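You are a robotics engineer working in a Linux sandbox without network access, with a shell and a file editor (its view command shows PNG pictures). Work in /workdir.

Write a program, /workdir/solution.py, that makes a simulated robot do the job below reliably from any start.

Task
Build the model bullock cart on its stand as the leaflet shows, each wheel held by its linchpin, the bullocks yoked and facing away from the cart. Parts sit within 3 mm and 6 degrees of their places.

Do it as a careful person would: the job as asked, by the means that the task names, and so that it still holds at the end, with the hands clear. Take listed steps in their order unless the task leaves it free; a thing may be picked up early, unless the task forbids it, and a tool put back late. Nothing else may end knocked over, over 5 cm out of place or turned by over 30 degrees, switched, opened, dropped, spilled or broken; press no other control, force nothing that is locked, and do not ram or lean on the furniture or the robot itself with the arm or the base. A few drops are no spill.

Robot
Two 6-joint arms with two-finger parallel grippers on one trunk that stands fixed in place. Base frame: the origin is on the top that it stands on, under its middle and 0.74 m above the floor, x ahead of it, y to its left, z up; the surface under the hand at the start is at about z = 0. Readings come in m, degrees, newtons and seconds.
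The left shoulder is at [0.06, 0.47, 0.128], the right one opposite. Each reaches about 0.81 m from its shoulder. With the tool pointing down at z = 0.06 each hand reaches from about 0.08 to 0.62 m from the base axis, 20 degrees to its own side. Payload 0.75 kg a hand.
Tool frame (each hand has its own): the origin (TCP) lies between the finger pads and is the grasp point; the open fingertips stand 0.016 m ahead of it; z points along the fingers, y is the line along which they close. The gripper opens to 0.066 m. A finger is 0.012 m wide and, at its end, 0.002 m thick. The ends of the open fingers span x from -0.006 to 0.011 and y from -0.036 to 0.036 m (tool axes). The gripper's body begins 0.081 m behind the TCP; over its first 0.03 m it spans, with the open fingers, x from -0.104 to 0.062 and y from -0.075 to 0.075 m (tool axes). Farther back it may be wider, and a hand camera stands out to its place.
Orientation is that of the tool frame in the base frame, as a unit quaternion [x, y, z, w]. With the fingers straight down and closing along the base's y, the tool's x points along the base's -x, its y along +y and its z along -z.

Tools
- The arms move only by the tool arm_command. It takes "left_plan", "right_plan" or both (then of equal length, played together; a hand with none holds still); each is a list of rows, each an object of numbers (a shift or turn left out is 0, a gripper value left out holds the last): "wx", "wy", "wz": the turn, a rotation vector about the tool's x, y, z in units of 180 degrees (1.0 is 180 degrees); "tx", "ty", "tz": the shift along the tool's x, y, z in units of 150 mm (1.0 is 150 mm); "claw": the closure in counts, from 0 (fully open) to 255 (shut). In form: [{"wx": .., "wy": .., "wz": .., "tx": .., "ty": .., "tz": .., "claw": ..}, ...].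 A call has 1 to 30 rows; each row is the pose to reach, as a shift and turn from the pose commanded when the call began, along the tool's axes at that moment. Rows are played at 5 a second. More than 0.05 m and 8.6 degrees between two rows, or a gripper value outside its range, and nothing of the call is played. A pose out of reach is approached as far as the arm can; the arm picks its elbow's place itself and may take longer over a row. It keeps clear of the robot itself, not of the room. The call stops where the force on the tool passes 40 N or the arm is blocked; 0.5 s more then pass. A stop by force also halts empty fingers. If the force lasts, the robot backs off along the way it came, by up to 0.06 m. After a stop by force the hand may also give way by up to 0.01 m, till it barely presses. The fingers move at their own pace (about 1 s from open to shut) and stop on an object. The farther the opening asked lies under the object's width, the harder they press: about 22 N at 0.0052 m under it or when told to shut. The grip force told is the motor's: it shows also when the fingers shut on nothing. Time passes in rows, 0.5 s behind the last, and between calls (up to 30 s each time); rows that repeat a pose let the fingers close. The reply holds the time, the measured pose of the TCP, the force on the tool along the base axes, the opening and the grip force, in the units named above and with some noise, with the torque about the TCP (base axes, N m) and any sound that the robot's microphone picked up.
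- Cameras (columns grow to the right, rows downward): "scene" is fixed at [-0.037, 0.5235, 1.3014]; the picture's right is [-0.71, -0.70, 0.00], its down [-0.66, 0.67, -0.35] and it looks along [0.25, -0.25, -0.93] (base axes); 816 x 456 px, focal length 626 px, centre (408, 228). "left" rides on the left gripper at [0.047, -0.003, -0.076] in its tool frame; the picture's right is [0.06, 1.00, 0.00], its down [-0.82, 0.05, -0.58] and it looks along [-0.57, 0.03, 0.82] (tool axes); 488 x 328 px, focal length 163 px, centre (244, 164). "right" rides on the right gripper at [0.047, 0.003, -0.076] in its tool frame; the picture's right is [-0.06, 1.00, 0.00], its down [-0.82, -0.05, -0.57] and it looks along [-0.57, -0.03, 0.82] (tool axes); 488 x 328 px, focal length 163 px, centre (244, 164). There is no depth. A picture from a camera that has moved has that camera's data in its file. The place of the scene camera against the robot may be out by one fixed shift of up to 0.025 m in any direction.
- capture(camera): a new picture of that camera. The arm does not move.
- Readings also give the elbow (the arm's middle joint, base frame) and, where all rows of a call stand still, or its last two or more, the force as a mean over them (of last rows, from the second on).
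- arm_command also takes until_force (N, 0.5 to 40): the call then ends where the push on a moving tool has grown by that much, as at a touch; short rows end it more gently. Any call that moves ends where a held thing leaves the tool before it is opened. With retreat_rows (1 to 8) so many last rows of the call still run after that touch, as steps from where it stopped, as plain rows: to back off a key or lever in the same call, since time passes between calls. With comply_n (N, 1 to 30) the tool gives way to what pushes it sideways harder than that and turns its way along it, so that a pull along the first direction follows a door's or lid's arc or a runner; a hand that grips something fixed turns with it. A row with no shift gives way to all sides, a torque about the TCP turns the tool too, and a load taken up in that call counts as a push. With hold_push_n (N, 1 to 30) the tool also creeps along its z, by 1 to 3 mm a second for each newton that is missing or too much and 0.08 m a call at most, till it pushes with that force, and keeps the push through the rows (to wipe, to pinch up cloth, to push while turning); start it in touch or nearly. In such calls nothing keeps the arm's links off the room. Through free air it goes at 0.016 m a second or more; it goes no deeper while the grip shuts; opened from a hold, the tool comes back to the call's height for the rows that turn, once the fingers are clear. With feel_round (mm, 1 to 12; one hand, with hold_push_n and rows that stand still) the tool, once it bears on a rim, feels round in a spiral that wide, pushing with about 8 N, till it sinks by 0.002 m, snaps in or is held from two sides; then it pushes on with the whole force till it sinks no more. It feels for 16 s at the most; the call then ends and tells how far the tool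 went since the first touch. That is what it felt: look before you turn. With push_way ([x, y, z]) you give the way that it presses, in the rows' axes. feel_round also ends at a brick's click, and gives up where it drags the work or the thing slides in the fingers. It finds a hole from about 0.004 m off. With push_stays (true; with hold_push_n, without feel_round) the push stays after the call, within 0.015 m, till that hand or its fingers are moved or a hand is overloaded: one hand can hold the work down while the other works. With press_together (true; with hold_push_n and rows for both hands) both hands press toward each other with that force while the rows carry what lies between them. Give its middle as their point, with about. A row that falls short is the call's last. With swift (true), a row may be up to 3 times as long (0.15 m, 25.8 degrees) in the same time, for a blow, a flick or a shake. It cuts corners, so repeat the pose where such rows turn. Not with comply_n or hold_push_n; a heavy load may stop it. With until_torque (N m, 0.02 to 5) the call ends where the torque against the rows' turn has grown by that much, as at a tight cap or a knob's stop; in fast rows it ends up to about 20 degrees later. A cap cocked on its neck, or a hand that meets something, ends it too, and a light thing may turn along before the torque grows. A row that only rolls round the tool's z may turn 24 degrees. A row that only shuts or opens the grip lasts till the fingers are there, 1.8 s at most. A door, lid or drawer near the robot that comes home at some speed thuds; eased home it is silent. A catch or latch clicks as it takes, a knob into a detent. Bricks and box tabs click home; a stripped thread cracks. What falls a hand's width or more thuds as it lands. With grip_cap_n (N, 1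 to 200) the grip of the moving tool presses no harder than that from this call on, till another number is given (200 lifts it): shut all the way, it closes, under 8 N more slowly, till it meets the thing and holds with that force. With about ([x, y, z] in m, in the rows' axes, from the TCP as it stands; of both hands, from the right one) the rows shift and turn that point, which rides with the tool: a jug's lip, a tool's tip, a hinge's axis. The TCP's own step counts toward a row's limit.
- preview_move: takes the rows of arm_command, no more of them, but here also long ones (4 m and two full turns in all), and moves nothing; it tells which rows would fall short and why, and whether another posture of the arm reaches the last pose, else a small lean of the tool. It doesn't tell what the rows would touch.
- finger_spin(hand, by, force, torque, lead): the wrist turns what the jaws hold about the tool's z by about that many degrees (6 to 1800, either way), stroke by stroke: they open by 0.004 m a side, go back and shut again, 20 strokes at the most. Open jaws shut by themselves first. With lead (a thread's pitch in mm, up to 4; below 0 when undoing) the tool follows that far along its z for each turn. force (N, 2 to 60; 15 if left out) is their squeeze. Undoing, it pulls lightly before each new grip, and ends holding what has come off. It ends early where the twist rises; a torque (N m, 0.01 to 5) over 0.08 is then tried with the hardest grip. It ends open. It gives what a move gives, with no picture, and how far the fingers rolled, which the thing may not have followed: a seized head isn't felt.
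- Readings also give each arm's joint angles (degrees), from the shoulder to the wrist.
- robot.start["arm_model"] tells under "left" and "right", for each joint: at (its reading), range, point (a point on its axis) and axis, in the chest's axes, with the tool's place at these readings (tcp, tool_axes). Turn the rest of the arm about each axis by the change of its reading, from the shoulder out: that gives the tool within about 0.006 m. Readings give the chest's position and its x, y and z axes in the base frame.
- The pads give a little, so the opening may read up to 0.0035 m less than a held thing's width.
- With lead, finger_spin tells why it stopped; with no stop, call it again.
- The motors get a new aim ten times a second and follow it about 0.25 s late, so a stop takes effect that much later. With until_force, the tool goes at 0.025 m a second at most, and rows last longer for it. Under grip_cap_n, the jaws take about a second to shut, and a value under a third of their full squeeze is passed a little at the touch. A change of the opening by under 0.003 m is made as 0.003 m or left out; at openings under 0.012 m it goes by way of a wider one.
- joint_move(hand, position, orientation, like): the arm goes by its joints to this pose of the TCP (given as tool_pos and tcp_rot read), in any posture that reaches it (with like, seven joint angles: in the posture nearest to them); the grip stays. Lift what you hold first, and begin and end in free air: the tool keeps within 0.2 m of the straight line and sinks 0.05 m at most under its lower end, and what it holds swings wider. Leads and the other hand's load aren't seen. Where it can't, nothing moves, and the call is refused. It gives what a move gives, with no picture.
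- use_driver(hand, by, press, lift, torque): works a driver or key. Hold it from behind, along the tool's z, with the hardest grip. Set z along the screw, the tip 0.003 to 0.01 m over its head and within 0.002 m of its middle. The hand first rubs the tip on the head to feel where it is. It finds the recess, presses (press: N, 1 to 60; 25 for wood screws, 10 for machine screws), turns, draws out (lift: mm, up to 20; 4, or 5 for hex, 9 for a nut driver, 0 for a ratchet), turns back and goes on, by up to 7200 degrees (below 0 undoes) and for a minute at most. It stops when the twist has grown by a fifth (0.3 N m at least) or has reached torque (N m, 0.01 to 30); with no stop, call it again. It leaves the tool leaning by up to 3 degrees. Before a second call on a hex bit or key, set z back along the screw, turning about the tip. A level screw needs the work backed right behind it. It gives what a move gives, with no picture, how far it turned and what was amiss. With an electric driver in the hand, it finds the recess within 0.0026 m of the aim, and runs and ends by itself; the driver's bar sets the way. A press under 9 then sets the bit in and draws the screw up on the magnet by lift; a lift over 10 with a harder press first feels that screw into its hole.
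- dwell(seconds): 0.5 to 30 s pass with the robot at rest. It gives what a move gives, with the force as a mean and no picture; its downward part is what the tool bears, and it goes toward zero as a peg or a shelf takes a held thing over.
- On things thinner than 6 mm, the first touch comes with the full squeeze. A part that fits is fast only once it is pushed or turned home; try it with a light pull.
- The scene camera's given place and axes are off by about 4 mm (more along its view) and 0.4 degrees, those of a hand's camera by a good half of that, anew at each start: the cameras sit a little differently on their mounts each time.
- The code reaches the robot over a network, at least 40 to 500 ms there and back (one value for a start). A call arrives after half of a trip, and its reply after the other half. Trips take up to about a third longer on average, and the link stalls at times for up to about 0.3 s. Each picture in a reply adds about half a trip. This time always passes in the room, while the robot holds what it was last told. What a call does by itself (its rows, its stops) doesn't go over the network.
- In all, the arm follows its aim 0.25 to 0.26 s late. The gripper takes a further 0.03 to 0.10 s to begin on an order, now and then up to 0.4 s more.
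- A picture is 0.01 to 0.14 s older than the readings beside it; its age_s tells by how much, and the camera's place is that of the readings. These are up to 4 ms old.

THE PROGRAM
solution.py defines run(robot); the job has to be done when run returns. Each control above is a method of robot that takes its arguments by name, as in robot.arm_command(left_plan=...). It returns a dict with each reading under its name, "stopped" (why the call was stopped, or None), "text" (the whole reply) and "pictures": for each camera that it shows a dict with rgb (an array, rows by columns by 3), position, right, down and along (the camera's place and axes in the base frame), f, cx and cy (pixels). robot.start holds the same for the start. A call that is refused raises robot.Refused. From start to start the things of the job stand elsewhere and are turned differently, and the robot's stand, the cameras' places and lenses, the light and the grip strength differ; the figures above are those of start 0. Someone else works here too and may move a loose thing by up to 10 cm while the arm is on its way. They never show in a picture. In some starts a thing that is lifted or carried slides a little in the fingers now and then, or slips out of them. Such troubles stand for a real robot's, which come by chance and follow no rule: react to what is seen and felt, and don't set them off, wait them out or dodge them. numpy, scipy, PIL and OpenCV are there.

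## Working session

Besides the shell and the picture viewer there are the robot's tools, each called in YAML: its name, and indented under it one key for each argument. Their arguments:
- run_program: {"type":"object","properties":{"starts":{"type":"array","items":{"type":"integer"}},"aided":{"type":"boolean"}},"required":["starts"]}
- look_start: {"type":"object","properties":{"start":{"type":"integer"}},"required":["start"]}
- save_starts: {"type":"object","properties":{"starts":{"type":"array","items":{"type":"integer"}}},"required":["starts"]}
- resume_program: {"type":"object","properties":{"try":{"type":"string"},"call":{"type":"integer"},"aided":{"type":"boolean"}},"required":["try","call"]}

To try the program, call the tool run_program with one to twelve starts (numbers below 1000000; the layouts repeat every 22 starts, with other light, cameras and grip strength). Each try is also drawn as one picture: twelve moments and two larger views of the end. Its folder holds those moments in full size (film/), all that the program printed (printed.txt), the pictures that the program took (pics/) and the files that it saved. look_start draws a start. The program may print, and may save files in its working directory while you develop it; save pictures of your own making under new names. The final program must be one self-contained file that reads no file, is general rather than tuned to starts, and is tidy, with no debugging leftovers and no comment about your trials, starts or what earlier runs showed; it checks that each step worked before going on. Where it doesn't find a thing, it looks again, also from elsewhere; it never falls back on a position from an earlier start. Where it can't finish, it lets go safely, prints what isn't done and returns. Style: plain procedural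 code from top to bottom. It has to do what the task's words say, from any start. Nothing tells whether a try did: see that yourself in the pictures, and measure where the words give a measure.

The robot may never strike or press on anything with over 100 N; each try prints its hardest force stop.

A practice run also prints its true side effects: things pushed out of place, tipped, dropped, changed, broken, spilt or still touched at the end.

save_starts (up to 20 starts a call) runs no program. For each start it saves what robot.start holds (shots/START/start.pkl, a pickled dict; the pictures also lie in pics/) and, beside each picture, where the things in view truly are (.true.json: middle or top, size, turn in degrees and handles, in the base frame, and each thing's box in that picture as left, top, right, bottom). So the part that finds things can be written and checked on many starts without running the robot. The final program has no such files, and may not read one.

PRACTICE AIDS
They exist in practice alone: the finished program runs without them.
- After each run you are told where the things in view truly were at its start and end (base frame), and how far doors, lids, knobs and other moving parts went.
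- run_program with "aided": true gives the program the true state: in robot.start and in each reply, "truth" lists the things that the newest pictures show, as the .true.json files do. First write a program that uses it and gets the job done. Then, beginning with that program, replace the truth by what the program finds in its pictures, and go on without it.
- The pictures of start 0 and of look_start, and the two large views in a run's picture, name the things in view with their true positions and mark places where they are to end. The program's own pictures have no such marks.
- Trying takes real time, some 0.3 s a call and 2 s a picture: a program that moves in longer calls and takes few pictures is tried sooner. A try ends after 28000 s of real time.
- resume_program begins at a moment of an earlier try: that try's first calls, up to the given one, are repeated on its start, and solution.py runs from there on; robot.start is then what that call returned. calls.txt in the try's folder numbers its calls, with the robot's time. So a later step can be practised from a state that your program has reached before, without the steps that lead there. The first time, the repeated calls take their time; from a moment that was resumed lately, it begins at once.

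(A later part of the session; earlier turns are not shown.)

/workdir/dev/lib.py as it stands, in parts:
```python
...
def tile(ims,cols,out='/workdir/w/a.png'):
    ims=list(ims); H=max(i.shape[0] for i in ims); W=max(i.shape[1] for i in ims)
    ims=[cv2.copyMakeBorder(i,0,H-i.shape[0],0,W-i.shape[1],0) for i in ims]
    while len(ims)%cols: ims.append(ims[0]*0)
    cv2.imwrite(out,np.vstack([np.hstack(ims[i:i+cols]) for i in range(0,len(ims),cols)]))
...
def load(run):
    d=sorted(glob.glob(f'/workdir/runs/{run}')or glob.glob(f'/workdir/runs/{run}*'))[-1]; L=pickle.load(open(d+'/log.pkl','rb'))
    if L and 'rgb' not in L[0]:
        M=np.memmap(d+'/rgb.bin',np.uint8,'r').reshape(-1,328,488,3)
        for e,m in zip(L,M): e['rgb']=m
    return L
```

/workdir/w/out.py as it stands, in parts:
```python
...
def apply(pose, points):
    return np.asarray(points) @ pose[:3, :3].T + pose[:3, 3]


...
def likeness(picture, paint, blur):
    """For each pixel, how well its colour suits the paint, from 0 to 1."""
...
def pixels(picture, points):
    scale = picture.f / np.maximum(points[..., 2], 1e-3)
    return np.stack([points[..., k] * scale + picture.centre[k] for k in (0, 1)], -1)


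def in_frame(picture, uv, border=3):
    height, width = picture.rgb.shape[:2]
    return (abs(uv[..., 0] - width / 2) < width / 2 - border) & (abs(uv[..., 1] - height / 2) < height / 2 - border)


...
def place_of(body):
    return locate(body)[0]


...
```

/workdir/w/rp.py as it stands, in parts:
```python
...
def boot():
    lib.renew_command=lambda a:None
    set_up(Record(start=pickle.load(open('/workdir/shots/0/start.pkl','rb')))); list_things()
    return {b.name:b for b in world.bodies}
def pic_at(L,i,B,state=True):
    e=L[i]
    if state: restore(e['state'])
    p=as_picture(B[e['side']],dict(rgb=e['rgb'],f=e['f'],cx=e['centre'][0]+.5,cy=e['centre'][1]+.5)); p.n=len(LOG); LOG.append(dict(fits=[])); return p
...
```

```bash
cd /workdir && cat src/p8_actions.py src/p8x_pins.py src/p9_job.py
```

```text
# ---------------------------------------------------------------- taking, passing and seating a part

FINGERTIPS = np.array([TIP]) * MM


def watch(arm, size, watcher=None):
    """Measures how the part lies in the hand, with the hand's own camera and perhaps the other's."""
    part = arm.held
    if arm.gap < 0.8 * MM:
        lose(arm)
        raise Loss("the %s has slipped out of the fingers" % part.name)
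    disturb(part, size)
    before = part.pose  # dev
    seen = watcher and look(watcher, part)
    seen = look(arm, part, 0 if seen else 0.65) or seen
    slid = to_twist(frame(-TIP * MM) @ part.pose @ inv(before) @ frame(TIP * MM)) * U6  # dev
    if norm(slid[:3]) > 2 or norm(slid[3:]) > 5: note("SLID", part.name, slid, -place_of(arm)[2, :3])  # dev
    return seen


def confirm(body):
    """Makes sure of where a thing is, and looks for it if it is not where it was."""
    if body.known and (inspect(body) or inspect(body)):
        return
    say("looking for", body.name)
    if body in world.parts and np.hypot(*misfit(body)[:2]) < body.depth + 2 * STAND_OFF:
        put_in_seat(body)
        if inspect(body) and inspect(body):
            return attach(body, None)
    find(body, [])
    inspect(body)


def close_on(arm, part, grip, way):
    """Brings the open hand in along a way to a grip on the part, and shuts it."""
    def tool(out):
        return frame(way * out) @ place_of(part) @ grip.tool

    set_gap(arm, opening(grip))
    travel(arm, tool(1.3))
    if look(arm, part) is False:
        raise Setback("the %s is not where it was" % part.name)
    try:
        settle(arm, line_between(arm, tool(1.3), tool(0.8)), FINGERTIPS, 0.6, 1.5 * MM, 3)
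        if look(arm, part) is False:
            raise Setback("the %s is not where it was" % part.name)
        for _ in range(3):
            line = line_between(arm, tool(0.9), tool(0))
            if off_line(arm, line, FINGERTIPS, 0.8) < 1.1 * MM:
                break
            settle(arm, line, FINGERTIPS, 0.8, 0.7 * MM, 5)
            look(arm, part)
        note("at grip", to_twist(inv(tool(0)) @ place_of(arm)) * U6)
        set_gap(arm, 0)
        note("gap", arm.gap / MM, grip.width / MM)
        spare = 0.3 * MM if part.parent in world.arms else 3 * MM
        if not -min(5 * MM, 1.2 * MM + 0.14 * grip.width) < arm.gap - grip.width < spare:
            set_gap(arm, opening(grip))
            raise Setback("the fingers missed the " + part.name)
    except Setback:
        shift(arm, way)
        disturb(part, 1)
        raise
    attach(part, arm)
    arm.held = part


def let_go(arm, way):
    """Opens the fingers a little and draws them off along a way; upward, at first by the shoulder alone."""
    set_gap(arm, arm.gap + LET_GO + 1 * MM)
    arm.held = None
    if unit(way)[2] > 0.99:
        follow(arm, arm.joints - np.outer((0, 5, 10, 14), dip(arm, place_of(arm))))
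    return shift(arm, way)


def set_down(arm):
    """Lays what a hand holds on a free place, to be found again later."""
    park(arm.other)
    for tool in resting_places(arm, arm.held):
        if travel_to_any(arm, [frame(25 * MM * Z) @ tool]):
            follow(arm, line_between(arm, place_of(arm), tool))
            lose(arm)
            let_go(arm, 30 * MM * Z)
            return
    raise Setback("no place to lay down the " + arm.held.name)


def pick(part):
    way = Z * 28 * MM
    arm, grip = plan_pick(part, way)
    park(arm.other)
    close_on(arm, part, grip, way)
    if is_on_axle(part):
        part.goal = nearest_seat(part)
        push_home(arm, part, line_between(arm, place_of(arm), tool_for(part, -1 * MM), 2.5 * MM), None)
        release(arm, part, None)
    else:
        shift(arm, way)
        watch(arm, 1.2)
        note("lifted", to_twist(inv(grip.tool) @ inv(part.pose)) * U6, arm.gap / MM)


def hand_over(giver, part, grip):
    taker, places = giver.other, meeting_places(giver, part, grip)
    if not len(places):
        raise Setback("no place to pass the " + part.name)
    park(taker)
    travel(giver, places[0] @ inv(part.pose))
    watch(giver, 0.5)
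    inspect(part)
    back = -(places[0] @ grip.tool)[:3, 2] * 25 * MM
    close_on(taker, part, grip, back)
    if not let_go(giver, -place_of(giver)[:3, 2] * 35 * MM):
        set_gap(giver, 0)
        attach(part, giver)
        giver.held = part
        let_go(taker, back)
        raise Setback("the hands caught on each other")
    watch(taker, 1.2, giver)
    note("passed", to_twist(inv(grip.tool) @ inv(part.pose)) * U6, taker.gap / MM)


def tool_for(part, out):
    """The pose of the hand that holds a part when that is so far out of its seat."""
    return place_of(part.base) @ frame(part.way * out) @ part.goal @ inv(part.pose)


def show(arm, part):
    """Holds a part out in the open, where the other hand's camera measures how it lies in the fingers."""
    seated = tool_for(part, 0)
    about = frame(-apply(seated @ part.pose, part.form.middle))
    tools = frame((0.3, 0.17 * SHOULDER[arm.side][1], 0.18)) @ np.array(ROUND) @ about @ seated
    costs = strain(arm, tools) + 0.4 * abs(joints_at(arm.side, tools) - joints_at(arm.side, seated)).max(1)
    park(arm.other)
    travel_to_any(arm, tools[cheapest(costs, 4)])
    watch(arm, 0.5)
    seen = 0
    for attempt in range(5):
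        if inspect(part):
            seen += 1
        elif not seen:
            watch(arm, attempt)
        note("shown", seen, vagueness(part, arm, part.feet) / MM)
        if seen and vagueness(part, arm, part.feet) < part.tolerance * (0.7 + 0.3 * seen):
            break
    park(arm.other)
    if not seen:
        raise Setback("the %s cannot be made out in the hand" % part.name)


def way_in(arm, part, spare):
    """Lines of readings: one that ends just before the seat, and one on from there a little way into it."""
    if part.way[2] == 0:
        before = tool_for(part, part.depth + (3 + spare) * MM)
        return (line_between(arm, tool_for(part, part.depth + STAND_OFF), before, 3 * MM),
                line_between(arm, before, tool_for(part, part.depth - 13 * MM), 2.5 * MM))
    # Going down by the shoulder alone leaves the other joints where they have settled.
    tool = tool_for(part, part.depth - 0.7 * MM)
    rim, down = readings_for(arm, tool), dip(arm, tool)
    heights = np.r_[part.kind.hover, np.arange(part.kind.hover - 5, -1, -3.3) + 5][:-1]
    return rim - np.outer(np.r_[heights, 5] + spare, down), rim + np.outer((-4, -2, 0, 1.5, 3), down)


def aim(arm, part, watcher):
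    """Brings a part to rest just before its seat. Gives the line on which it is to go in."""
    for attempt in range(10):
        watch(arm, 0.05, watcher)
        before, inside = way_in(arm, part, 0 if attempt else 4)
        feet, doubt = apply(part.pose, part.feet), vagueness(part, arm, part.feet)
        note("aim", off_line(arm, before, feet, 0.1) / MM, "doubt", doubt / MM, vagueness(part, part.base, part.feet) / MM, np.array(misfit(part)) * U6[1:4])
        if max(world.stand.misses, part.base.misses) > 1:
            raise Setback("the %s is not where it was" % part.base.name)
        if part.misses > 2 + part.tries or doubt > (0.8 + 0.2 * part.tries) * MM + 1.5 * part.tolerance:
            raise Setback("the %s has shifted in the fingers" % part.name)
        tolerance = part.tolerance * min(1 + 0.2 * attempt, 2)
        if attempt == 9 or attempt and off_line(arm, before, feet, 0.1) < 1.15 * tolerance:
            return inside
        settle(arm, before, feet, 0.1, tolerance * (1 if attempt else 3))


def jog(part):
    """Allows for a touch having moved the stand and the part's base."""
    disturb(world.stand, 0.4)
    if part.base is world.bed:
        disturb(world.bed, 0.4)


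def push_home(arm, part, line, watcher):
    """Moves a part along a line, and on into its seat for as long as it follows. Gives how far out it stays."""
    before = min(misfit(part)[0], part.depth)
    for overshoot in (0, 1, 2, 2):
        follow(arm, line)
        jog(part)
        watch(arm, 0.4, watcher)
        out = misfit(part)[0]
        note("entered", np.array(misfit(part)) * U6[1:4], "hand", to_twist(inv(tool_for(part, 0)) @ place_of(arm)) * U6)
        if out < 1.5 * MM or out > before - 1.3 * MM and (part.way[2] or out > part.depth / 2):
            break
        before, end = out, 0.5 * MM if part.way[2] else -overshoot * MM
        line = line_between(arm, place_of(arm), tool_for(part, end), 2.5 * MM)
    return out


def put_in_seat(part):
    put(part, part.seat if part.form is PIN else nearest_seat(part), spread(0.25, 0.6), part.base)
    disturb(part, 1 if part.form is PIN else 0.4)


def check(part, seen=None):
    """Looks at a part until it is clear whether it sits in its place. No single view decides against it."""
    ayes = noes = 0
    for _ in range(7):
        if seen and is_seated(part):
            ayes += 1
            if ayes > noes and vagueness(part, part.base, [part.form.middle]) < (0.45 + 0.15 * ayes) * MM:
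                break
        elif seen is not None:
            noes += 1
            if noes > ayes + 1:
                break
            put_in_seat(part)
        seen = inspect(part)
        note("inspected", seen, np.array(misfit(part)) * U6[1:4], vagueness(part, part.base, [part.form.middle]) / MM)
    part.done = ayes > noes and is_seated(part)
    part.askew = part.done and part.form is PIN and not straighten(part)


def rest_on_base(part):
    """Lets a part ride with its base, allowing for it to sink the rest of the way."""
    sink = np.r_[part.way * misfit(part)[0], 0, 0, 0]
    attach(part, part.base)
    if part.form is PIN:
        put_in_seat(part)
    disturb(part, 0.6)
    loosen(part, own_doubt(part, np.outer(sink, sink), place_of(part.base)))


def release(arm, part, watcher):
    rest_on_base(part)
    let_go(arm, Z * 20 * MM)
    jog(part)
    seen = any([look(camera, part) for camera in (arm, watcher) if camera]) or None
    note("released", seen, np.array(misfit(part)) * U6[1:4], vagueness(part, part.base, [part.form.middle]) / MM)
    check(part, seen)
    if not part.done:
        attach(part, None)
        raise Setback("the %s is not in its place" % part.name)


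def seat(arm, part, goal):
    part.goal = goal
    show(arm, part)
    travel(arm, tool_for(part, part.depth + STAND_OFF))
    watch(arm, 0.1)
    arm.bound_for = [tool_for(part, part.depth * k) for k in (0, 0.5, 1)]
    views = good_views(arm.other, part, (0.12, 0.2), arm.bound_for[-1] @ inv(place_of(arm)))
    watcher = arm.other if travel_to_any(arm.other, views) else None
    arm.bound_for = []
    checkpoint("standoff")
    for attempt in range(3):
        # After a miss the aim is scattered a little, in case it has a steady error.
        scatter = 0.15 * MM * min(attempt + part.tries, 4)
        part.goal = frame(np.cross(part.way, world.chance.normal(size=3)) * scatter) @ goal
        out = push_home(arm, part, aim(arm, part, watcher), watcher)
        if out < 0.53 * part.depth:
            return release(arm, part, watcher)
        say("miss", part.name, out / MM)
        shift(arm, place_of(part.base)[:3, :3] @ part.way * (part.depth + 10 * MM - out))
        jog(part)
        disturb(part, 0.2)
    raise Setback("the %s does not go in" % part.name)


# ---------------------------------------------------------------- setting a linchpin upright
# A linchpin has play in its hole and topples across the axle. Once its head has been eased
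# a little past the middle, friction holds it there.

HEAD = 28 * MM * Z
MOST_LEAN, PAST_MIDDLE = 1.8 * MM, 1.1 * MM
ROUND_HEAD, CLEAR_OF_HEAD = 12.6 * MM, 26 * MM


def lean_of(arm, pin):
    """How far the head of a seated linchpin stands off its hole, toward the front of the cart."""
    for _ in range(3):
        put_in_seat(pin)
        if look(arm, pin, 0):
            note("lean", (apply(pin.pose, HEAD) - apply(pin.seat, HEAD)) / MM, vagueness(pin, world.stand, [HEAD]) / MM, true_tilt(pin))
            return apply(pin.pose, HEAD)[0] - pin.seat[0, 3]
    raise Setback("the %s cannot be made out in its hole" % pin.name)


def plan_nudge(pin):
    """An arm and a pose in the cart's frame with the fingers before and behind the head, the camera outward."""
    tools = np.array([grip.tool for grip in grips(apply(pin.seat, HEAD) / MM, X, -Z, 0, range(-50, 51, 10), 0)])
    inward, scene = tools[:, 1, 0] * pin.seat[1, 3] < 0, obstacles(pin)
    costs = [reach_costs(arm, scene, place_of(world.stand) @ tools, CLEAR_OF_HEAD, 25 * MM * Z) for arm in world.arms]
    costs = vary(np.array(costs) + 1.5 * inward, pin)
    a, t = np.unravel_index(costs.argmin(), costs.shape)
    note("nudge", a, costs[a][t], tools[t][:3, 2], inward[t])
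    if np.isinf(costs.min()):
        raise Setback("no way to reach the " + pin.name)
    return world.arms[a], tools[t]


def nudge(arm, pin, tool, side):
    """Shuts the fingers slowly, and not quite, round a place just past the middle from the side the head leans to."""
    for _ in range(6):
        beside = place_of(world.stand) @ frame(-side * PAST_MIDDLE * X) @ tool
        settle(arm, line_between(arm, frame(15 * MM * Z) @ beside, beside), FINGERTIPS, 1, 0.5 * MM, 1)
        placed_picture(arm, pin)
        off = apply(relative(world.stand, arm)[0], FINGERTIPS)[0] - apply(pin.seat, HEAD)
        if abs(off[0] + side * PAST_MIDDLE) < 0.45 * MM and norm(off) < 3 * MM:
            set_gap(arm, ROUND_HEAD, 10, grip_cap_n=2)
            note("caged", off / MM, arm.gap / MM)
            set_gap(arm, CLEAR_OF_HEAD, grip_cap_n=200)
            return


def straighten(pin):
    """Tells whether a seated linchpin stands upright, after nudging it if need be."""
    for _ in range(3):
        with suppress(Setback):
            arm, tool = plan_nudge(pin)
            above = frame(22 * MM * Z) @ place_of(world.stand) @ tool
            park(arm.other)
            set_gap(arm, CLEAR_OF_HEAD)
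            travel(arm, above)
            try:
                for _ in range(6):
                    lean = lean_of(arm, pin)
                    if abs(lean) < MOST_LEAN:
                        return True
                    nudge(arm, pin, tool, np.sign(lean))
            finally:
                follow(arm, line_between(arm, place_of(arm), above))
        say("pin leans")
        pin.tries += 1
    return False


# ---------------------------------------------------------------- the job


def advance(part):
    """Does the next thing that a part needs."""
    for arm in world.arms:
        if arm.held and arm.held is not part:
            set_down(arm)
    for mark in world.landmarks:
        if mark.misses > 1 and (mark is world.stand or part.parent not in world.arms):
            confirm(mark)
    if part.base is world.bed and world.bed.misses > 1:
        check(world.bed)
    elif part.parent in world.arms:
        goal, grip = plan_held(part.parent, part)
        if grip:
            hand_over(part.parent, part, grip)
        else:
            seat(part.parent, part, goal)
    else:
        confirm(part)
        if is_seated(part):
            rest_on_base(part)
            check(part)
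        if board_holding(part):
            work_loose(part, board_holding(part))
        elif not part.done:
            pick(part)


def build():
    """Works through the parts in their order. At every third setback a part is laid down and the cart looked over."""
    for _ in range(250):
        part = next((part for part in world.parts if not part.done), None)
        if not part:
            return
        try:
            advance(part)
        except (Setback, Loss) as setback:
            say(setback)
            part.tries += 1
            if part.tries > 15:
                raise Defeat(setback) from None
            if part.tries % 3 == 0:
                with suppress(Setback, Loss):
                    if part.parent in world.arms:
                        set_down(part.parent)
                    if part.tries % 6 == 0 and not any(arm.held for arm in world.arms):
                        survey()
                    review()
        checkpoint(part.name + " done" * part.done)
    raise Defeat("the work makes no headway")


def review():
    """Looks once more at all that has been built."""
    for part in filter(attrgetter("done"), world.parts):
        disturb(part, 0.5)
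        with suppress(Setback):
            check(part)
    note("review", [part.name for part in world.parts if not part.done])


def run(robot):
    set_up(robot)
    list_things()
    try:
        survey()
        checkpoint("survey")
        for _ in range(3):
            build()
            review()
            if all(part.done for part in world.parts):
                break
    except Trouble as trouble:
        print("Stopped:", trouble)
    for arm in world.arms * 3:
        with suppress(Trouble):
            if arm.held:
                set_down(arm)
            park(arm)
    left = [part.name for part in world.parts if part.askew or not part.done]
    print("Not in place: " + ", ".join(left) if left else "The cart is built.")
```

```bash
cd /workdir && cat src/p8y_stuck.py; cat dev/harness.py; cat w/fin.py; cat w/n.sh; cat w/mk.sh; cat w/rp.py; cat w/d2.py; cat w/v.py
```

```text
# ---------------------------------------------------------------- freeing a linchpin that is stuck in its board
# A pin that is driven into the wood beside the holes cannot be pulled: the board comes with it. It does give way
# along the board, so it is tipped first. Then it either works its way up while the board is held down, and can be
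# plucked, or it topples further, and can be pressed flat.

BOARD_TOP, COLLAR = 14 * MM, 12.7 * MM * Z
PIN_HOLES = np.array([(-80, 20), (-80, 80), (80, -20), (80, -80)]) * MM
WHEEL_SLOT = np.array([58, 1]) * MM


def tilt_of(pin):
    return np.arccos(np.clip(place_of(pin)[2, 2], -1, 1))


def height_of(pin, board):
    return relative(board, pin)[0][2, 3]


def board_holding(part):
    """The board in whose wood a part is stuck, if it is."""
    for board in world.landmarks[1:]:
        tip = relative(board, part)[0][:3, 3]
        buried = (abs(tip) < (0.145, 0.13, BOARD_TOP - 2 * MM)).all() and tilt_of(part) < 75 * DEG
        in_hole = tilt_of(part) < 12 * DEG and norm(PIN_HOLES - tip[:2], axis=1).min() < 8 * MM
        in_slot = (abs(abs(tip[:2]) - WHEEL_SLOT) < (40 * MM, 7 * MM)).all()
        if part.form is PIN and buried and not in_hole and not in_slot:
            return board
    return None


def foot_of(pin, board):
    """A frame on the board under a pin's collar, with x along the board as the pin leans or else ahead."""
    top, pose = place_of(board) @ frame(BOARD_TOP * Z), place_of(pin)
    along = top[:3, 0] * np.sign(top[:3, 0] @ (pose[:3, 2] + 0.25 * X))
    return frame(np.r_[apply(pose, COLLAR)[:2], top[2, 3]], np.c_[along, np.cross(Z, along), Z])


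def fingers_at(point, closing):
    """The two poses of a hand that points down with its fingertips at a point (mm)."""
    return [grip.tool for grip in grips(point, closing, -Z, 0, [0], 0)]


def back_off(arm, gap):
    """Opens the fingers and draws them back, also if a knock should stop them."""
    for _ in range(3):
        if play(arm, [command_for(arm, readings_for(arm, place_of(arm) @ frame(-30 * MM * Z)))] * 3, gap):
            return


def hover_at(pin, board, tools, gap):
    """Brings a hand, along its fingers, to the best of some poses in the frame of a pin's foot."""
    def tool(out):
        return foot_of(pin, board) @ tools[choice] @ frame(-out * MM * Z)

    scene, way = obstacles(pin), -(foot_of(pin, board) @ tools[0])[:3, 2] * 25 * MM
    costs = np.array([reach_costs(arm, scene, foot_of(pin, board) @ tools, gap, way) for arm in world.arms])
    if np.isinf(costs.min()):
        raise Setback("no room to work the %s loose" % pin.name)
    side, choice = np.unravel_index(costs.argmin(), costs.shape)
    arm = world.arms[side]
    park(arm.other)
    set_gap(arm, max(gap, 12 * MM))
    travel(arm, tool(36))
    settle(arm, line_between(arm, tool(36), tool(26)), FINGERTIPS, 0.6, 1.5 * MM, 3)
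    if look(arm, pin) is False:
        raise Setback("the %s is not where it was" % pin.name)
    set_gap(arm, gap)
    settle(arm, line_between(arm, tool(20), tool(0)), FINGERTIPS, 0.8, 0.7 * MM, 4)
    note("# hover", choice, costs[side], to_twist(inv(tool(0)) @ place_of(arm)) * U6)
    return arm


def bear_down(arm, way, force):
    """Moves the hand on along a way in short steps, until it pushes down with some force."""
    step = readings_for(arm, frame(unit(way) * MM) @ place_of(arm)) - arm.joints
    for _ in range(round(norm(way) / MM)):
        if arm.push > force or not play(arm, [arm.command + step] * 2):
            break
    probe("down")  # dev


def roll_over(pin, board):
    """Takes the head loosely between the fingers, rolls it along the board and lets go, all in one short stroke."""
    wide, snug = 21 * MM, 12.3 * MM
    astride = frame(np.array([6.5, 0, 2.5]) * MM) @ turn(Y, 18 * DEG) @ frame(-wide / 2 * X)
    arm = hover_at(pin, board, [astride @ tool for tool in fingers_at((0, 0, 0), X)], wide)
    pivot = foot_of(pin, board) @ frame(2.75 * MM * X)
    tools = [pivot @ turn(Y, angle * DEG) @ inv(pivot) @ place_of(arm) for angle in (0, 0, 7, 14, 21, 27, 27, 27)]
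    tools += [frame(3 * MM * Z) @ tools[-1] @ frame(-back * MM * Z) for back in (0, 8, 20, 30)]
    line = np.array([readings_for(arm, tool) for tool in tools])
    path = command_for(arm, line, np.outer([1] * 8 + [0] * 4, np.sign(line[7] - line[0])))
    reply = world.robot.arm_command(**plan_for(arm, path, [snug] * 8 + [wide] * 4))
    take_readings(reply)
    renew_command(arm)
    if reply["stopped"]:
        back_off(arm, wide)
    world.robot.dwell(seconds=5)


def creep(arm, height):
    """Raises the hand very slowly. Gives the upward force on it at the end."""
    follow(arm, line_between(arm, place_of(arm), frame(height * Z) @ place_of(arm), 0.12 * MM))
    probe("creep")  # dev
    return arm.push


def pluck(arm, pin, board, unladen):
    """Pinches a pin that has nearly come out and pulls on it. The weight tells whether the board stays behind."""
    set_gap(arm, arm.gap, 2)
    set_gap(arm, 0)
    probe("shut", unladen)  # dev
    start = place_of(arm)
    if np.mean([creep(arm, 3 * MM) for _ in range(3)][1:]) > unladen - 2.2:
        shift(arm, 25 * MM * Z)
        lay_in_slot(arm, pin, board)
    else:
        follow(arm, line_between(arm, place_of(arm), start, 0.3 * MM))
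        set_gap(arm, 15 * MM)


def lay_in_slot(arm, pin, board):
    """Lets a pin down from the fingertips into an empty wheel slot, where it cannot roll away."""
    def tool(height):
        tools = place_of(board) @ frame(slot) @ fingers_at((0, 0, height), Y)
        return tools[strain(arm, tools).argmin()]

    slot = np.r_[WHEEL_SLOT * np.sign(relative(board, pin)[0][1, 3]), BOARD_TOP]
    pin.pose, pin.known = place_of(board) @ frame(slot), False
    disturb(board, 3)
    try:
        for height in (90, 30):
            travel(arm, tool(height))
            look(arm, board)
        settle(arm, line_between(arm, tool(25), tool(13)), FINGERTIPS, 0.3, 0.8 * MM, 4)
        probe("over")  # dev
        follow(arm, line_between(arm, tool(13), tool(3), 3 * MM))
        probe("lowered")  # dev
    finally:
        set_gap(arm, 15 * MM)


def draw_out(pin, board):
    """Holds the board down to either side of a leaning pin for as long as that works its way up, then takes it."""
    arm = hover_at(pin, board, fingers_at((9, 0, 3), Y), 26 * MM)
    unladen = np.mean([creep(arm, 3 * MM) for _ in range(3)][1:])
    shift(arm, -8 * MM * Z)
    bear_down(arm, -14 * MM * Z, 15)
    heights = [height_of(pin, board)]
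    while len(heights) < 5 or heights[-1] > heights[-4] + 0.7 * MM:
        world.robot.dwell(seconds=5)
        disturb(pin, 1.5)
        seen = look(arm, pin)
        probe("hold", bool(seen), relative(board, pin)[0][:3, 3] / MM, tilt_of(pin) / DEG)  # dev
        heights.append(height_of(pin, board) * bool(seen))
    checkpoint("risen")
    if heights[-1] > 8 * MM and tilt_of(pin) < 40 * DEG:
        pluck(arm, pin, board, unladen)
    shift(arm, 35 * MM * Z)


def press_flat(pin, board):
    """Presses on the head of a pin that has toppled, with the groove between the fingertips."""
    arm = hover_at(pin, board, fingers_at((15, 1.2 * (-1) ** pin.efforts, 22), Y), 3 * MM)
    bear_down(arm, foot_of(pin, board)[:3, :3] @ (-5 * MM, 0, -14 * MM), 25)
    set_gap(arm, 20 * MM)
    shift(arm, 35 * MM * Z)


def work_loose(pin, board):
    """Takes the next step in freeing a pin, and finds it again."""
    pin.efforts += 1
    if pin.efforts > 25:
        raise Defeat("the %s is stuck fast in its board" % pin.name)
    note("# stuck", relative(board, pin)[0][:3, 3] / MM, tilt_of(pin) / DEG)
    axes = frame(axes=foot_of(pin, board)[:3, :3])
    tipped = [axes @ turn(Y, tilt * DEG) for tilt in (15, 27, 39, 49, 57)]
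    tipped = [frame((BOARD_TOP + 5.8 * MM - SUPPORT) * Z) @ pose @ frame(-PIN.middle) for pose in tipped]
    for part in world.parts:
        if part.form is PIN:
            part.rests = resting_poses(PIN, part.twins, part.kind.rests) + tipped
        if part is not pin and not part.parent and (abs(relative(board, part)[0][:2, 3]) < 0.13).all():
            attach(part, board)
    try:
        (roll_over if tilt_of(pin) < 13 * DEG else draw_out if tilt_of(pin) < 40 * DEG else press_flat)(pin, board)
    finally:
        probe("off")  # dev
        disturb(board, 3)
        pin.known, world.knocks = False, 0
    confirm(pin)
    probe("found", middle_of(pin) / MM, tilt_of(pin) / DEG)  # dev
"""development only: logging, truth"""
from lib import *
import lib,os
LOG=[]; T0=time.time(); NPIC=[0]; TRUTH={}
np.set_printoptions(precision=2,suppress=True,linewidth=200)
OUT=open('notes.txt','w') if os.getcwd().startswith('/workdir/runs') else sys.stdout
def note(*a):
    OUT.write(f'[{Rob.calls}] '+' '.join(f'{x:.2f}' if isinstance(x,float) else str(x) for x in a)+'\n'); OUT.flush()
def say(*a): note(*a); print(f'[{Rob.calls}]',*[f'{x:.2f}' if isinstance(x,float) else x for x in a])
class Rob:
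    calls=0
    def __init__(s,robot): s.r=robot; s.start=robot.start; s.Refused=robot.Refused; s.keep(robot.start); s.last=robot.start
    def keep(s,r):
        if r.get('truth'):
            s.truth=r['truth']
            for t in r['truth']: TRUTH.setdefault(t['name'],[]).append(t)
    def __getattr__(s,n):
        if n.startswith('__'): raise AttributeError(n)
        def f(**kw):
            r=getattr(s.r,n)(**kw); Rob.calls+=1; s.keep(r)
            if n!='capture': s.last=r
            if r.get('stopped') or 'out of reach' in r.get('text',''): note('!!',n,r.get('stopped'),' '.join(l for l in r['text'].split('\n') if not l.startswith(('left_','right_','chest')))[:400])
            return r
        return f
def state():
    return dict(span=world.span,uneven=None,doubt=world.doubt.copy(),bodies={b.name:dict(pose=b.pose.copy(),parent=b.parent and b.parent.name,known=b.known,**({k:np.copy(getattr(b,k)) for k in('joints','offsets','lag','command','gap')} if b.side else {}),
        held=b.held.name if b.side and b.held else None,extra={k:v for k,v in vars(b).items() if k in('done','tries','misses','goal')}) for b in world.bodies})
def restore(S):
    world.doubt=S['doubt'].copy(); world.span=S.get('span',(-1,1)); world.uneven=S.get('uneven') or cKDTree([(9,9)]); N={b.name:b for b in world.bodies}
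    for n,d in S['bodies'].items():
        b=N[{'left board':'first board','right board':'second board'}.get(n,n)]; b.pose=d['pose'].copy(); b.parent=N.get(d['parent']); b.known=d['known']; vars(b).update(d.get('extra',{}))
        if b.side:
            for k in('joints','offsets','lag','command'): setattr(b,k,d[k].copy())
            b.gap=float(d['gap']); b.form=hand_shape(b.gap); b.held=N.get(d['held'])
def checkpoint(tag=''):
    pickle.dump(dict(state(),uneven=getattr(world,'uneven',None)),open(f'cp{Rob.calls}.pkl','wb')); note('CHECKPOINT',Rob.calls,tag,'real %.0f'%(time.time()-T0))
_take=lib.take_picture
def take_picture(arm):
    p=_take(arm); p.n=len(LOG)
    with open('rgb.bin','ab') as f: f.write(p.rgb.astype(np.uint8).tobytes())
    LOG.append(dict(call=Rob.calls,side=arm.side,f=p.f,centre=p.centre,state=state(),fits=[],truth=getattr(world.robot,'truth',None)))
    return p
def log_try(b,g,ev): pass
lib.log_try=log_try
def log_fit(p,body,fit,good,extra=0):
    if fit: fit.extra=extra
    if not hasattr(p,'n'): return
    if fit:
        LOG[p.n]['fits'].append(Record(name=body.name,uv=fit.edges.uv.astype(np.float32),good=fit.edges.good,ok=good,text=f'{body.name} n{fit.count} s{fit.support:.2f} m{fit.merit:.2f} e{fit.evidence:.1f} x{getattr(fit,"surprise",0):.0f}'+(' WIDE' if np.any(getattr(fit,'extra',0)) else ''),pose=fit.pose))
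        if (body not in world.landmarks and not getattr(body,'done',0) and not body.side) or (not good and fit.count>60) or (good and np.any(fit.extra)): note(f' pic{p.n}',p.arm.side[0],LOG[p.n]['fits'][-1].text,'' if good else 'REJECT')
    elif body not in world.landmarks and not getattr(body,'done',0) and not body.side: note(f' pic{p.n}',p.arm.side[0],body.name,'not in view')
def save():
    import resource; note('END real %.0f cpu %.0f rss %d MB'%(time.time()-T0,time.process_time(),resource.getrusage(0).ru_maxrss/1e3)); pickle.dump(LOG,open('log.pkl','wb'))
lib.note=note; lib.log_fit=log_fit; lib.take_picture=take_picture
def Rz(d): return turn(Z,d*DEG)
def truth_pose(t):
    n=t['name']; c=np.array(t['centre']); y=t.get('yaw',0); up=t.get('tilt',0)<45; f=t.get('foot_top_z',[0])[0]
    at=lambda R,mid:frame(c-R[:3,:3]@np.array(mid)*MM)@R
    if n=='cart stand': return frame(c*[1,1,0])@Rz(y-90)
    if 'board' in n: return frame(c*[1,1,0])@Rz(y+90)
    if n=='cart leaflet': return frame((c[0]-.0965,c[1],0))@Rz(y+90)
    if n=='cart wheel': return at(Rz(y)@turn(X,np.pi/2) if not up else Rz(y),(0,0,0))
    if n=='brass linchpin': return at(Rz(y) if up else Rz(y)@turn(X,np.pi/2),(0,0,18.5))
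    if 'doll' in n: return at(Rz(y),(0,0,20.7))
    if 'bullock' in n: return at(Rz(y-90),(10,0,42.7))
    if n=='cart bed': return at(Rz(y-90),(-9.5,0,13))
    if 'rail' in n: return at(Rz(y+90),(0,0,21.5))
    if 'yoke' in n: return at(Rz(y+90),(0,0,5))
lib.say=say; lib.checkpoint=checkpoint
NAMES={'cart stand':['stand'],'cart wheel board':['first board'],'cart body board':['second board'],'cart leaflet':['leaflet'],'cart wheel':['left wheel','right wheel'],'brass linchpin':['left linchpin','right linchpin'],'white toy bullock':['white bullock'],'black toy bullock':['black bullock'],'cart bed':['bed'],'cart side rail':['left rail','right rail'],'green peg doll':['doll'],'cart yoke':['yoke']}
def init_truth():
    B={b.name:b for b in world.things}
    for n,T in TRUTH.items():
        for t in sorted(T,key=lambda t:t['centre'][1]):
            free=[B[k] for k in NAMES.get(n,[]) if not B[k].known]
            if free and not any(B[k].known and norm(middle_of(B[k])-t['centre'])<.015 for k in NAMES[n]):
                b=free[0]; put(b,truth_pose(t),spread((2,2,.3),(.05,.05,1)) if b in world.landmarks else spread(1.5,1.5))
def calib():
    init_truth()
    for a,pts in zip(world.arms,([(.33,.2,.02),(.35,.42,.02),(.22,.55,.02),(.2,.36,.02),(.35,.1,.02)],[(.35,-.04,.02),(.35,.12,.02),(.3,-.1,.02)])):
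        see(take_picture(a),a,0); park(a.other)
        for p in pts:
            V,c=views_of(a,np.array(p),(.22,.3),10,45); travel(a,V[min(5,len(V)-1)]); look(a); init_truth()
        set_gap(a,.02); see(take_picture(a),a,0); set_gap(a,.066)
        note(a.side,a.offsets/DEG,to_twist(inv(MOUNTS[a.side])@a.camera.pose)*U6)
    say('unknown',[b.name for b in world.things if not b.known])
def start_no(): return int(os.getcwd().split('start')[-1])
def survey_truth():
    init_truth()
    for a in world.arms: see(take_picture(a),a,0)
    for a,pts in zip(world.arms,([(.38,.2),(.4,.42),(.22,.55),(.22,.35),(.22,.12)],[(.4,-.02),(.36,-.17),(.22,-.08),(.3,.12)])):
        park(a.other)
        for p in pts:
            V,c=views_of(a,np.r_[p,.02],(.26,.31),0,35); travel_to_any(a,V[:5]); look(a); init_truth()
        set_gap(a,.02); see(take_picture(a),a,0); set_gap(a,.066)
    say('unknown',[b.name for b in world.things if not b.known])
def resume(robot,run,call):
    """continue lib.run from a checkpoint of an earlier try"""
    def set_up_(r):
        keep=lib.renew_command; lib.renew_command=lambda a:None
        _set_up(Record(start=pickle.load(open('/workdir/shots/0/start.pkl','rb')))); lib.renew_command=keep; world.robot=r
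    def survey_():
        restore(pickle.load(open(f'/workdir/runs/{run}/cp{call}.pkl','rb'))); Rob.calls=call
    lib.set_up=set_up_; lib.survey=survey_; lib.run(Rob(robot))
_set_up=lib.set_up

def true_tilt(b):
    T=[t for t in getattr(world.robot,'truth',[]) if b.name in NAMES.get(t['name'],[])]
    if not T: return 'TRUE ?'
    t=min(T,key=lambda t:norm(t['centre']-middle_of(b))); return f"TRUE {t.get('tilt')} {t['centre']}"
lib.true_tilt=true_tilt
def reboot(robot,run,call):
    """state of a checkpoint, without running the job"""
    keep=lib.renew_command; lib.renew_command=lambda a:None
    _set_up(Record(start=pickle.load(open('/workdir/shots/0/start.pkl','rb')))); lib.renew_command=keep; world.robot=Rob(robot); list_things()
    restore(pickle.load(open(f'/workdir/runs/{run}/cp{call}.pkl','rb'))); Rob.calls=call
    return {b.name:b for b in world.bodies}
def quick(robot,sides=('left',)):
    """calibrate from the truth with a few pictures"""
    set_up(Rob(robot)); list_things(); init_truth(); world.floor=.09
    for a,pts in zip(world.arms,([(.38,.2),(.38,.42),(.25,.55),(.25,.35)],[(.4,-.02),(.36,-.17),(.22,-.08),(.3,.12)])):
        if a.side not in sides: continue
        for gap in (.02,.066): set_gap(a,gap); see(take_picture(a),a,0)
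        park(a.other)
        for p in pts:
            V,c=views_of(a,np.r_[p,.02],(.24,.29),0,35); travel_to_any(a,V[:5]); placed_picture(a,None if 0 else a.camera); init_truth()
    world.floor=0
    return {b.name:b for b in world.bodies}
def tr(*names):
    return ' | '.join(f"{t['name'][-8:]} {np.round(np.array(t['centre'])*1e3)} t{t.get('tilt')} y{t.get('yaw')}" for t in world.robot.truth if any(n in t['name'] for n in names))
def drop_test(robot,names,seed=0):
    """let go of some parts in mid-air, once each, to practise finding them again"""
    ch=np.random.default_rng(seed); todo={n:ch.choice(['show','aim']) for n in names}; _show,_aim=lib.show,lib.aim
    def drop(arm,part,phase):
        if todo.get(part.name)==phase:
            del todo[part.name]; say('TEST DROP',part.name,phase,middle_of(part)/MM); set_gap(arm,.066); lose(arm); shift(arm,Z*.03); raise Loss('dropped')
    def show(arm,part): _show(arm,part); drop(arm,part,'show')
    def aim(arm,part,w): drop(arm,part,'aim'); return _aim(arm,part,w)
    lib.show=show; lib.aim=aim
PROBE=[True]
def probe(tag,*more):
    if not PROBE[0] or not getattr(world.robot,'truth',None): return
    a=world.arms[0]; take_picture(a); r=world.robot.last; f=lambda t:f"{np.round(np.array(t['centre'])*1e3).astype(int)} t{t['tilt']}"
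    P=sorted([t for t in world.robot.truth if 'linchpin' in t['name']],key=lambda t:norm(t['centre']-place_of(a)[:3,3])); b=[t for t in world.robot.truth if 'wheel board' in t['name']]
    note(tag,*[np.round(m*1.,1) for m in more],"tip gap %.0f"%(a.gap/MM),"F",np.round(r["left_force"]).astype(int),"pin",f(P[0]) if P else None,"B",*([np.round(np.array(b[0]['centre'])*1e3).astype(int),int(b[0]['yaw'])] if b else []))
lib.probe=probe
# fin.py runs: last true misfit of every part, in the stand's frame
import sys; sys.path.insert(0,'/workdir/w')
from rp import *
SEATS={'cart wheel':[(-65,44.5,57.5),(-65,-44.5,57.5)],'brass linchpin':[(-65,60,68.5),(-65,-60,68.5)],'white toy bullock':[(82,-32,51)],'black toy bullock':[(82,32,51)],'cart bed':[(-9.5,0,81)],'cart side rail':[(-75,22,93.5),(-75,-22,93.5)],'green peg doll':[(-14,0,93)],'cart yoke':[(97.6,0,85)]}
for pat in sys.argv[1:]:
  for d in sorted(glob.glob(f'/workdir/runs/{pat}*')):
    if not os.path.exists(d+'/log.pkl'): continue
    L=pickle.load(open(d+'/log.pkl','rb')); last={}; S=None
    for e in L:
        T=e['truth'] or []; S=([t for t in T if t['name']=='cart stand'] or [S])[0]
        for t in T:
            if t['name'] in SEATS and S:
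                c=apply(inv(truth_pose(S)),t['centre'])/MM
                for k,s in enumerate(SEATS[t['name']]):
                    if norm(c-s)<12:
                        yaw=(t['yaw']-S['yaw']+45)%90-45 if t['name'] not in('brass linchpin','green peg doll') else 0
                        last[t['name'],k]=(norm(c-s),t['tilt']%90 if t['tilt']<45 else abs(90-t['tilt']),abs(yaw),e['call'])
    out=[]
    for n,ss in SEATS.items():
        for k in range(len(ss)):
            v=last.get((n,k)); out.append(n.split()[-1][:4]+(' --' if v is None else ' %.1f/%d/%d%s'%(*v[:3],'!' if v[0]>2.9 or max(v[1:3])>5 else '')))
    print(d.split('/')[-1],' '.join(out))
# n.sh run from to [grep -v pattern]
D=/workdir/runs/$1; [ -d $D ] || D=$(ls -d /workdir/runs/$1* | tail -1)
awk -F'[][]' -v a=$2 -v b=$3 '/^\[/{c=$2} c>=a&&c<=b' $D/notes.txt | grep -v -E "${4:-ZZZ}" | sed 's/np.float64//g; s/  */ /g; s/ (([0-9.]*), ([0-9.]*))//' | cut -c1-${5:-170}
# mk.sh            -> dev wrapper; mk.sh run call -> resume wrapper
if [ -n "$1" ]; then X="resume(robot,'$1',$2)"; else X="lib.run(Rob(robot))"; fi
cat > /workdir/solution.py <<F
import sys; sys.path.insert(0,'/workdir/dev')
from harness import *
def run(robot):
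  try: $X
  finally: save()
F
import sys; sys.path.insert(0,'/workdir/dev')
from harness import *
import harness
def boot():
    lib.renew_command=lambda a:None
    set_up(Record(start=pickle.load(open('/workdir/shots/0/start.pkl','rb')))); list_things()
    return {b.name:b for b in world.bodies}
def pic_at(L,i,B,state=True):
    e=L[i]
    if state: restore(e['state'])
    p=as_picture(B[e['side']],dict(rgb=e['rgb'],f=e['f'],cx=e['centre'][0]+.5,cy=e['centre'][1]+.5)); p.n=len(LOG); LOG.append(dict(fits=[])); return p
if __name__=='__main__':
    B=boot(); L=load(sys.argv[1]); b=B[sys.argv[3]]; ims=[]
    for i in map(int,sys.argv[2].split(',')):
        p=pic_at(L,i,B); p0=b.pose.copy(); t=time.time(); ok=see(p,b); C=frame((TIP-5*Z)*MM)
        print(i,ok,to_twist(inv(C)@b.pose@inv(p0)@C)*U6,'%.1fs'%(time.time()-t)); ims.append(zoom(p,LOG[-1]['fits'][-1:],330,pad=22))
    tile(ims,5)
# offline survey replay: d2.py N run...
import sys; sys.path.insert(0,'/workdir/w')
from rp import *
def corners_err(b,pose,T):
    cs=b.form.corners[::len(b.form.corners)//8]
    return min([norm(apply(pose@tw,cs)-apply(t,cs),axis=1).max() for tw in b.twins for t in T]+[999e-3])/MM
for run in sys.argv[2:]:
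    B=boot(); L=load(run); P=[]; TR={}; N=int(sys.argv[1])
    for e in L[:22]:
        for t in e['truth'] or []:
            if t['name'] in NAMES and not any(norm(np.array(t['centre'])-u['centre'])<.012 for u in TR.setdefault(t['name'],[])) and len(TR[t['name']])<len(NAMES[t['name']]): TR[t['name']].append(t)
    for i in range(min(N,len(L))):
        for a in world.arms: d=L[i]['state']['bodies'][a.name]; set_joints(a,d['joints']); a.gap=float(d['gap']); a.form=hand_shape(a.gap)
        p=pic_at(L,i,B,False); p.i=i
        if i<4: see(p,p.arm,0)
        if i not in(0,2): P.append(p)
    out=[]; lib.note=lambda *a:out.append(a)
    for b in world.landmarks+sorted(world.parts,key=lambda b:-b.form.radius):
        T=[truth_pose(t) for k,v in NAMES.items() if b.name in v or 'board' in k and 'board' in b.name for t in TR.get(k,[])]
        t0=time.time(); H=identify(b,P,2); A=truth_pose(TR['cart stand'][0])@inv(place_of(world.stand))
        if b.name=='second board':
            corners=np.vstack([apply(place_of(body),body.form.corners) for body in world.landmarks]); put(world.leaflet,frame((corners[:,0].max()+0.01,middle_of(world.stand)[1],0)),spread(1,1))
        e=corners_err(b,A@place_of(b),T) if b.known else -1
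        if not b.known or e>8 or 'pin' in b.name: print(run[4:],b.name,b.known,'err %.1f'%e,'%.0fs'%(time.time()-t0),out[-1][3],'hunch',[int(min([norm(apply(A,h)-apply(t,b.form.middle)) for t in T]+[9])/MM) for h in H],flush=True)
# v.py run idx,idx,a-b [size] [cols] [name to zoom on|-] 
import sys; sys.path.insert(0,'/workdir/dev')
from lib import *
L=load(sys.argv[1])
I=[]
for s in sys.argv[2].split(','):
    I+=list(range(int(s.split('-')[0]),int(s.split('-')[1])+1)) if '-' in s else [int(s)]
size=float(sys.argv[3]) if len(sys.argv)>3 else 1; cols=int(sys.argv[4]) if len(sys.argv)>4 else 3; name=sys.argv[5] if len(sys.argv)>5 else '-'; bare=len(sys.argv)>6
ims=[]
for i in I:
    if i>=len(L): continue
    e=L[i]; p=Record(rgb=e['rgb']); F=e['fits']
    if name=='-': ims.append(draw(p,[] if bare else F,size,text=f"{i} {e['side'][0]} "+' '.join(f.name[:6]+('' if f.ok else '!') for f in F)))
    else:
        C=[f for f in F if name in f.name]
        if C: ims.append(zoom(p,[] if bare else F,int(size),f"{i} {e['side'][0]} "+C[-1].text,pad=22,centre=C[-1:]))
tile(ims,cols)
```

```bash
cd /workdir && export OMP_NUM_THREADS=1 && cat > w/pc.py <<'E'
# pc.py run name idxs [size]: crops at the true places of things called name
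import sys; sys.path.insert(0,'/workdir/w')
from rp import *
B=boot(); L=load(sys.argv[1]); I=[]
for s in sys.argv[3].split(','): I+=list(range(int(s.split('-')[0]),int(s.split('-')[1])+1)) if '-' in s else [int(s)]
ims=[]
for i in I:
    if i>=len(L): break
    p=pic_at(L,i,B)
    for t in L[i]['truth'] or []:
        if sys.argv[2] in t['name']:
            q=apply(inv(place_of(p.arm.camera)),t['centre'])
            uv=pixels(p,q)
            if q[2]>0.03 and q[2]<0.26 and in_frame(p,uv,20):
                r=int(p.f*0.035/q[2]); x,y=np.int32(uv)
                im=cv2.copyMakeBorder(p.rgb,r,r,r,r,0)[y:y+2*r,x:x+2*r]
                lk=cv2.copyMakeBorder(np.uint8(255*likeness(p,'brass',0)),r,r,r,r,0)[y:y+2*r,x:x+2*r]
                a=np.hstack([cv2.resize(im,(200,200),interpolation=cv2.INTER_NEAREST),cv2.cvtColor(cv2.resize(lk,(200,200),interpolation=cv2.INTER_NEAREST),cv2.COLOR_GRAY2RGB)])
                a=np.ascontiguousarray(a); cv2.putText(a,f"{i} {p.arm.side[0]} {np.int32(np.array(t['centre'])*1e3)} d{q[2]*1e3:.0f}",(2,12),0,.4,(255,0,255),1); ims.append(a)
print(len(ims)); tile(ims[:24],4)
E
python3 w/pc.py 097_start47 linchpin 0-45; sh w/n.sh 097_start47 0 400 | grep identify | tail -30
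```

```text
14
[142] identify left linchpin False [ 0.68 0.28 -0.03 -0.05 -0.1 ] [189.06 447.71 5.73]
[146] identify left linchpin False [ 0.42 0.39 0.13 0.02 -0.05] [188.93 448. 5.48]
[150] identify left linchpin False [ 0.23 0.04 -0.21 -0.23 -0.24] [ 465.14 -272.48 44.74]
[152] identify left linchpin False [ 0.68 0.28 -0.03 -0.05 -0.1 ] [189.06 447.71 5.73]
[156] identify left linchpin False [ 0.42 0.39 0.13 0.02 -0.05] [188.93 448. 5.48]
[158] identify left linchpin False [ 0.65 -0.52 -0.6 -0.82 -2.85] [ 301.98 -263.91 19.3 ]
[162] identify left linchpin False [ 0.68 0.28 -0.03 -0.05 -0.1 ] [189.06 447.71 5.73]
[164] identify left linchpin False [ 0.42 0.39 0.13 0.02 -0.05] [188.93 448. 5.48]
[166] identify left linchpin False [ 0.39 0.19 0.19 0.06 -0.13] [188.81 448.82 5.51]
[170] identify left linchpin False [ 0.68 0.28 -0.03 -0.05 -0.1 ] [189.06 447.71 5.73]
[174] identify left linchpin False [ 0.4 0.21 0.16 -0.02 -0.1 ] [188.88 448.07 5.61]
[176] identify left linchpin False [ 0.32 0.3 0.16 -0.03 -0.5 ] [188.91 448.58 5.6 ]
[178] identify left linchpin False [ 0.68 0.28 -0.03 -0.05 -0.1 ] [189.06 447.71 5.73]
[182] identify left linchpin False [ 0.42 0.39 0.13 0.02 -0.05] [188.93 448. 5.48]
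[186] identify left linchpin False [ 0.39 0.19 0.19 0.06 -0.13] [188.81 448.82 5.51]
[188] identify left linchpin False [ 0.68 0.28 -0.03 -0.05 -0.1 ] [189.06 447.71 5.73]
[190] identify left linchpin False [ 0.49 0.43 0.03 -0.13 -0.13] [188.89 447.83 4.97]
[194] identify left linchpin False [ 0.04 -0.01 -0.19 -0.4 -0.82] [ 403.51 -250.63 28.63]
[198] identify left linchpin False [ 0.68 0.28 -0.03 -0.05 -0.1 ] [189.06 447.71 5.73]
[200] identify left linchpin False [ 0.42 0.39 0.13 0.02 -0.05] [188.93 448. 5.48]
[204] identify left linchpin False [ 0.55 0.01 -0.18 -0.19 -0.2 ] [ 465.41 -270.76 35.83]
[208] identify left linchpin False [ 0.41 0.27 -0. -0.14 -0.17] [188.93 447.75 5.42]
[210] identify left linchpin False [ 0.4 0.21 0.16 -0.02 -0.1 ] [188.88 448.07 5.61]
[212] identify left linchpin False [ 0.46 0.31 0.25 -0.08 -0.68] [189.16 448.66 5.93]
[216] identify left linchpin False [ 0.41 0.27 -0. -0.14 -0.17] [188.93 447.75 5.42]
[220] identify left linchpin False [ 0.49 0.43 0.03 -0.13 -0.13] [188.89 447.83 4.97]
[222] identify left linchpin False [ 0.39 0.19 0.19 0.06 -0.13] [188.81 448.82 5.51]
[224] identify left linchpin False [ 0.68 0.28 -0.03 -0.05 -0.1 ] [189.06 447.71 5.73]
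[228] identify left linchpin False [ 0.42 0.39 0.13 0.02 -0.05] [188.93 448. 5.48]
[232] identify left linchpin False [ 0.33 0.2 -0.06 -0.17 -0.75] [189.4 448.47 5.88]
```

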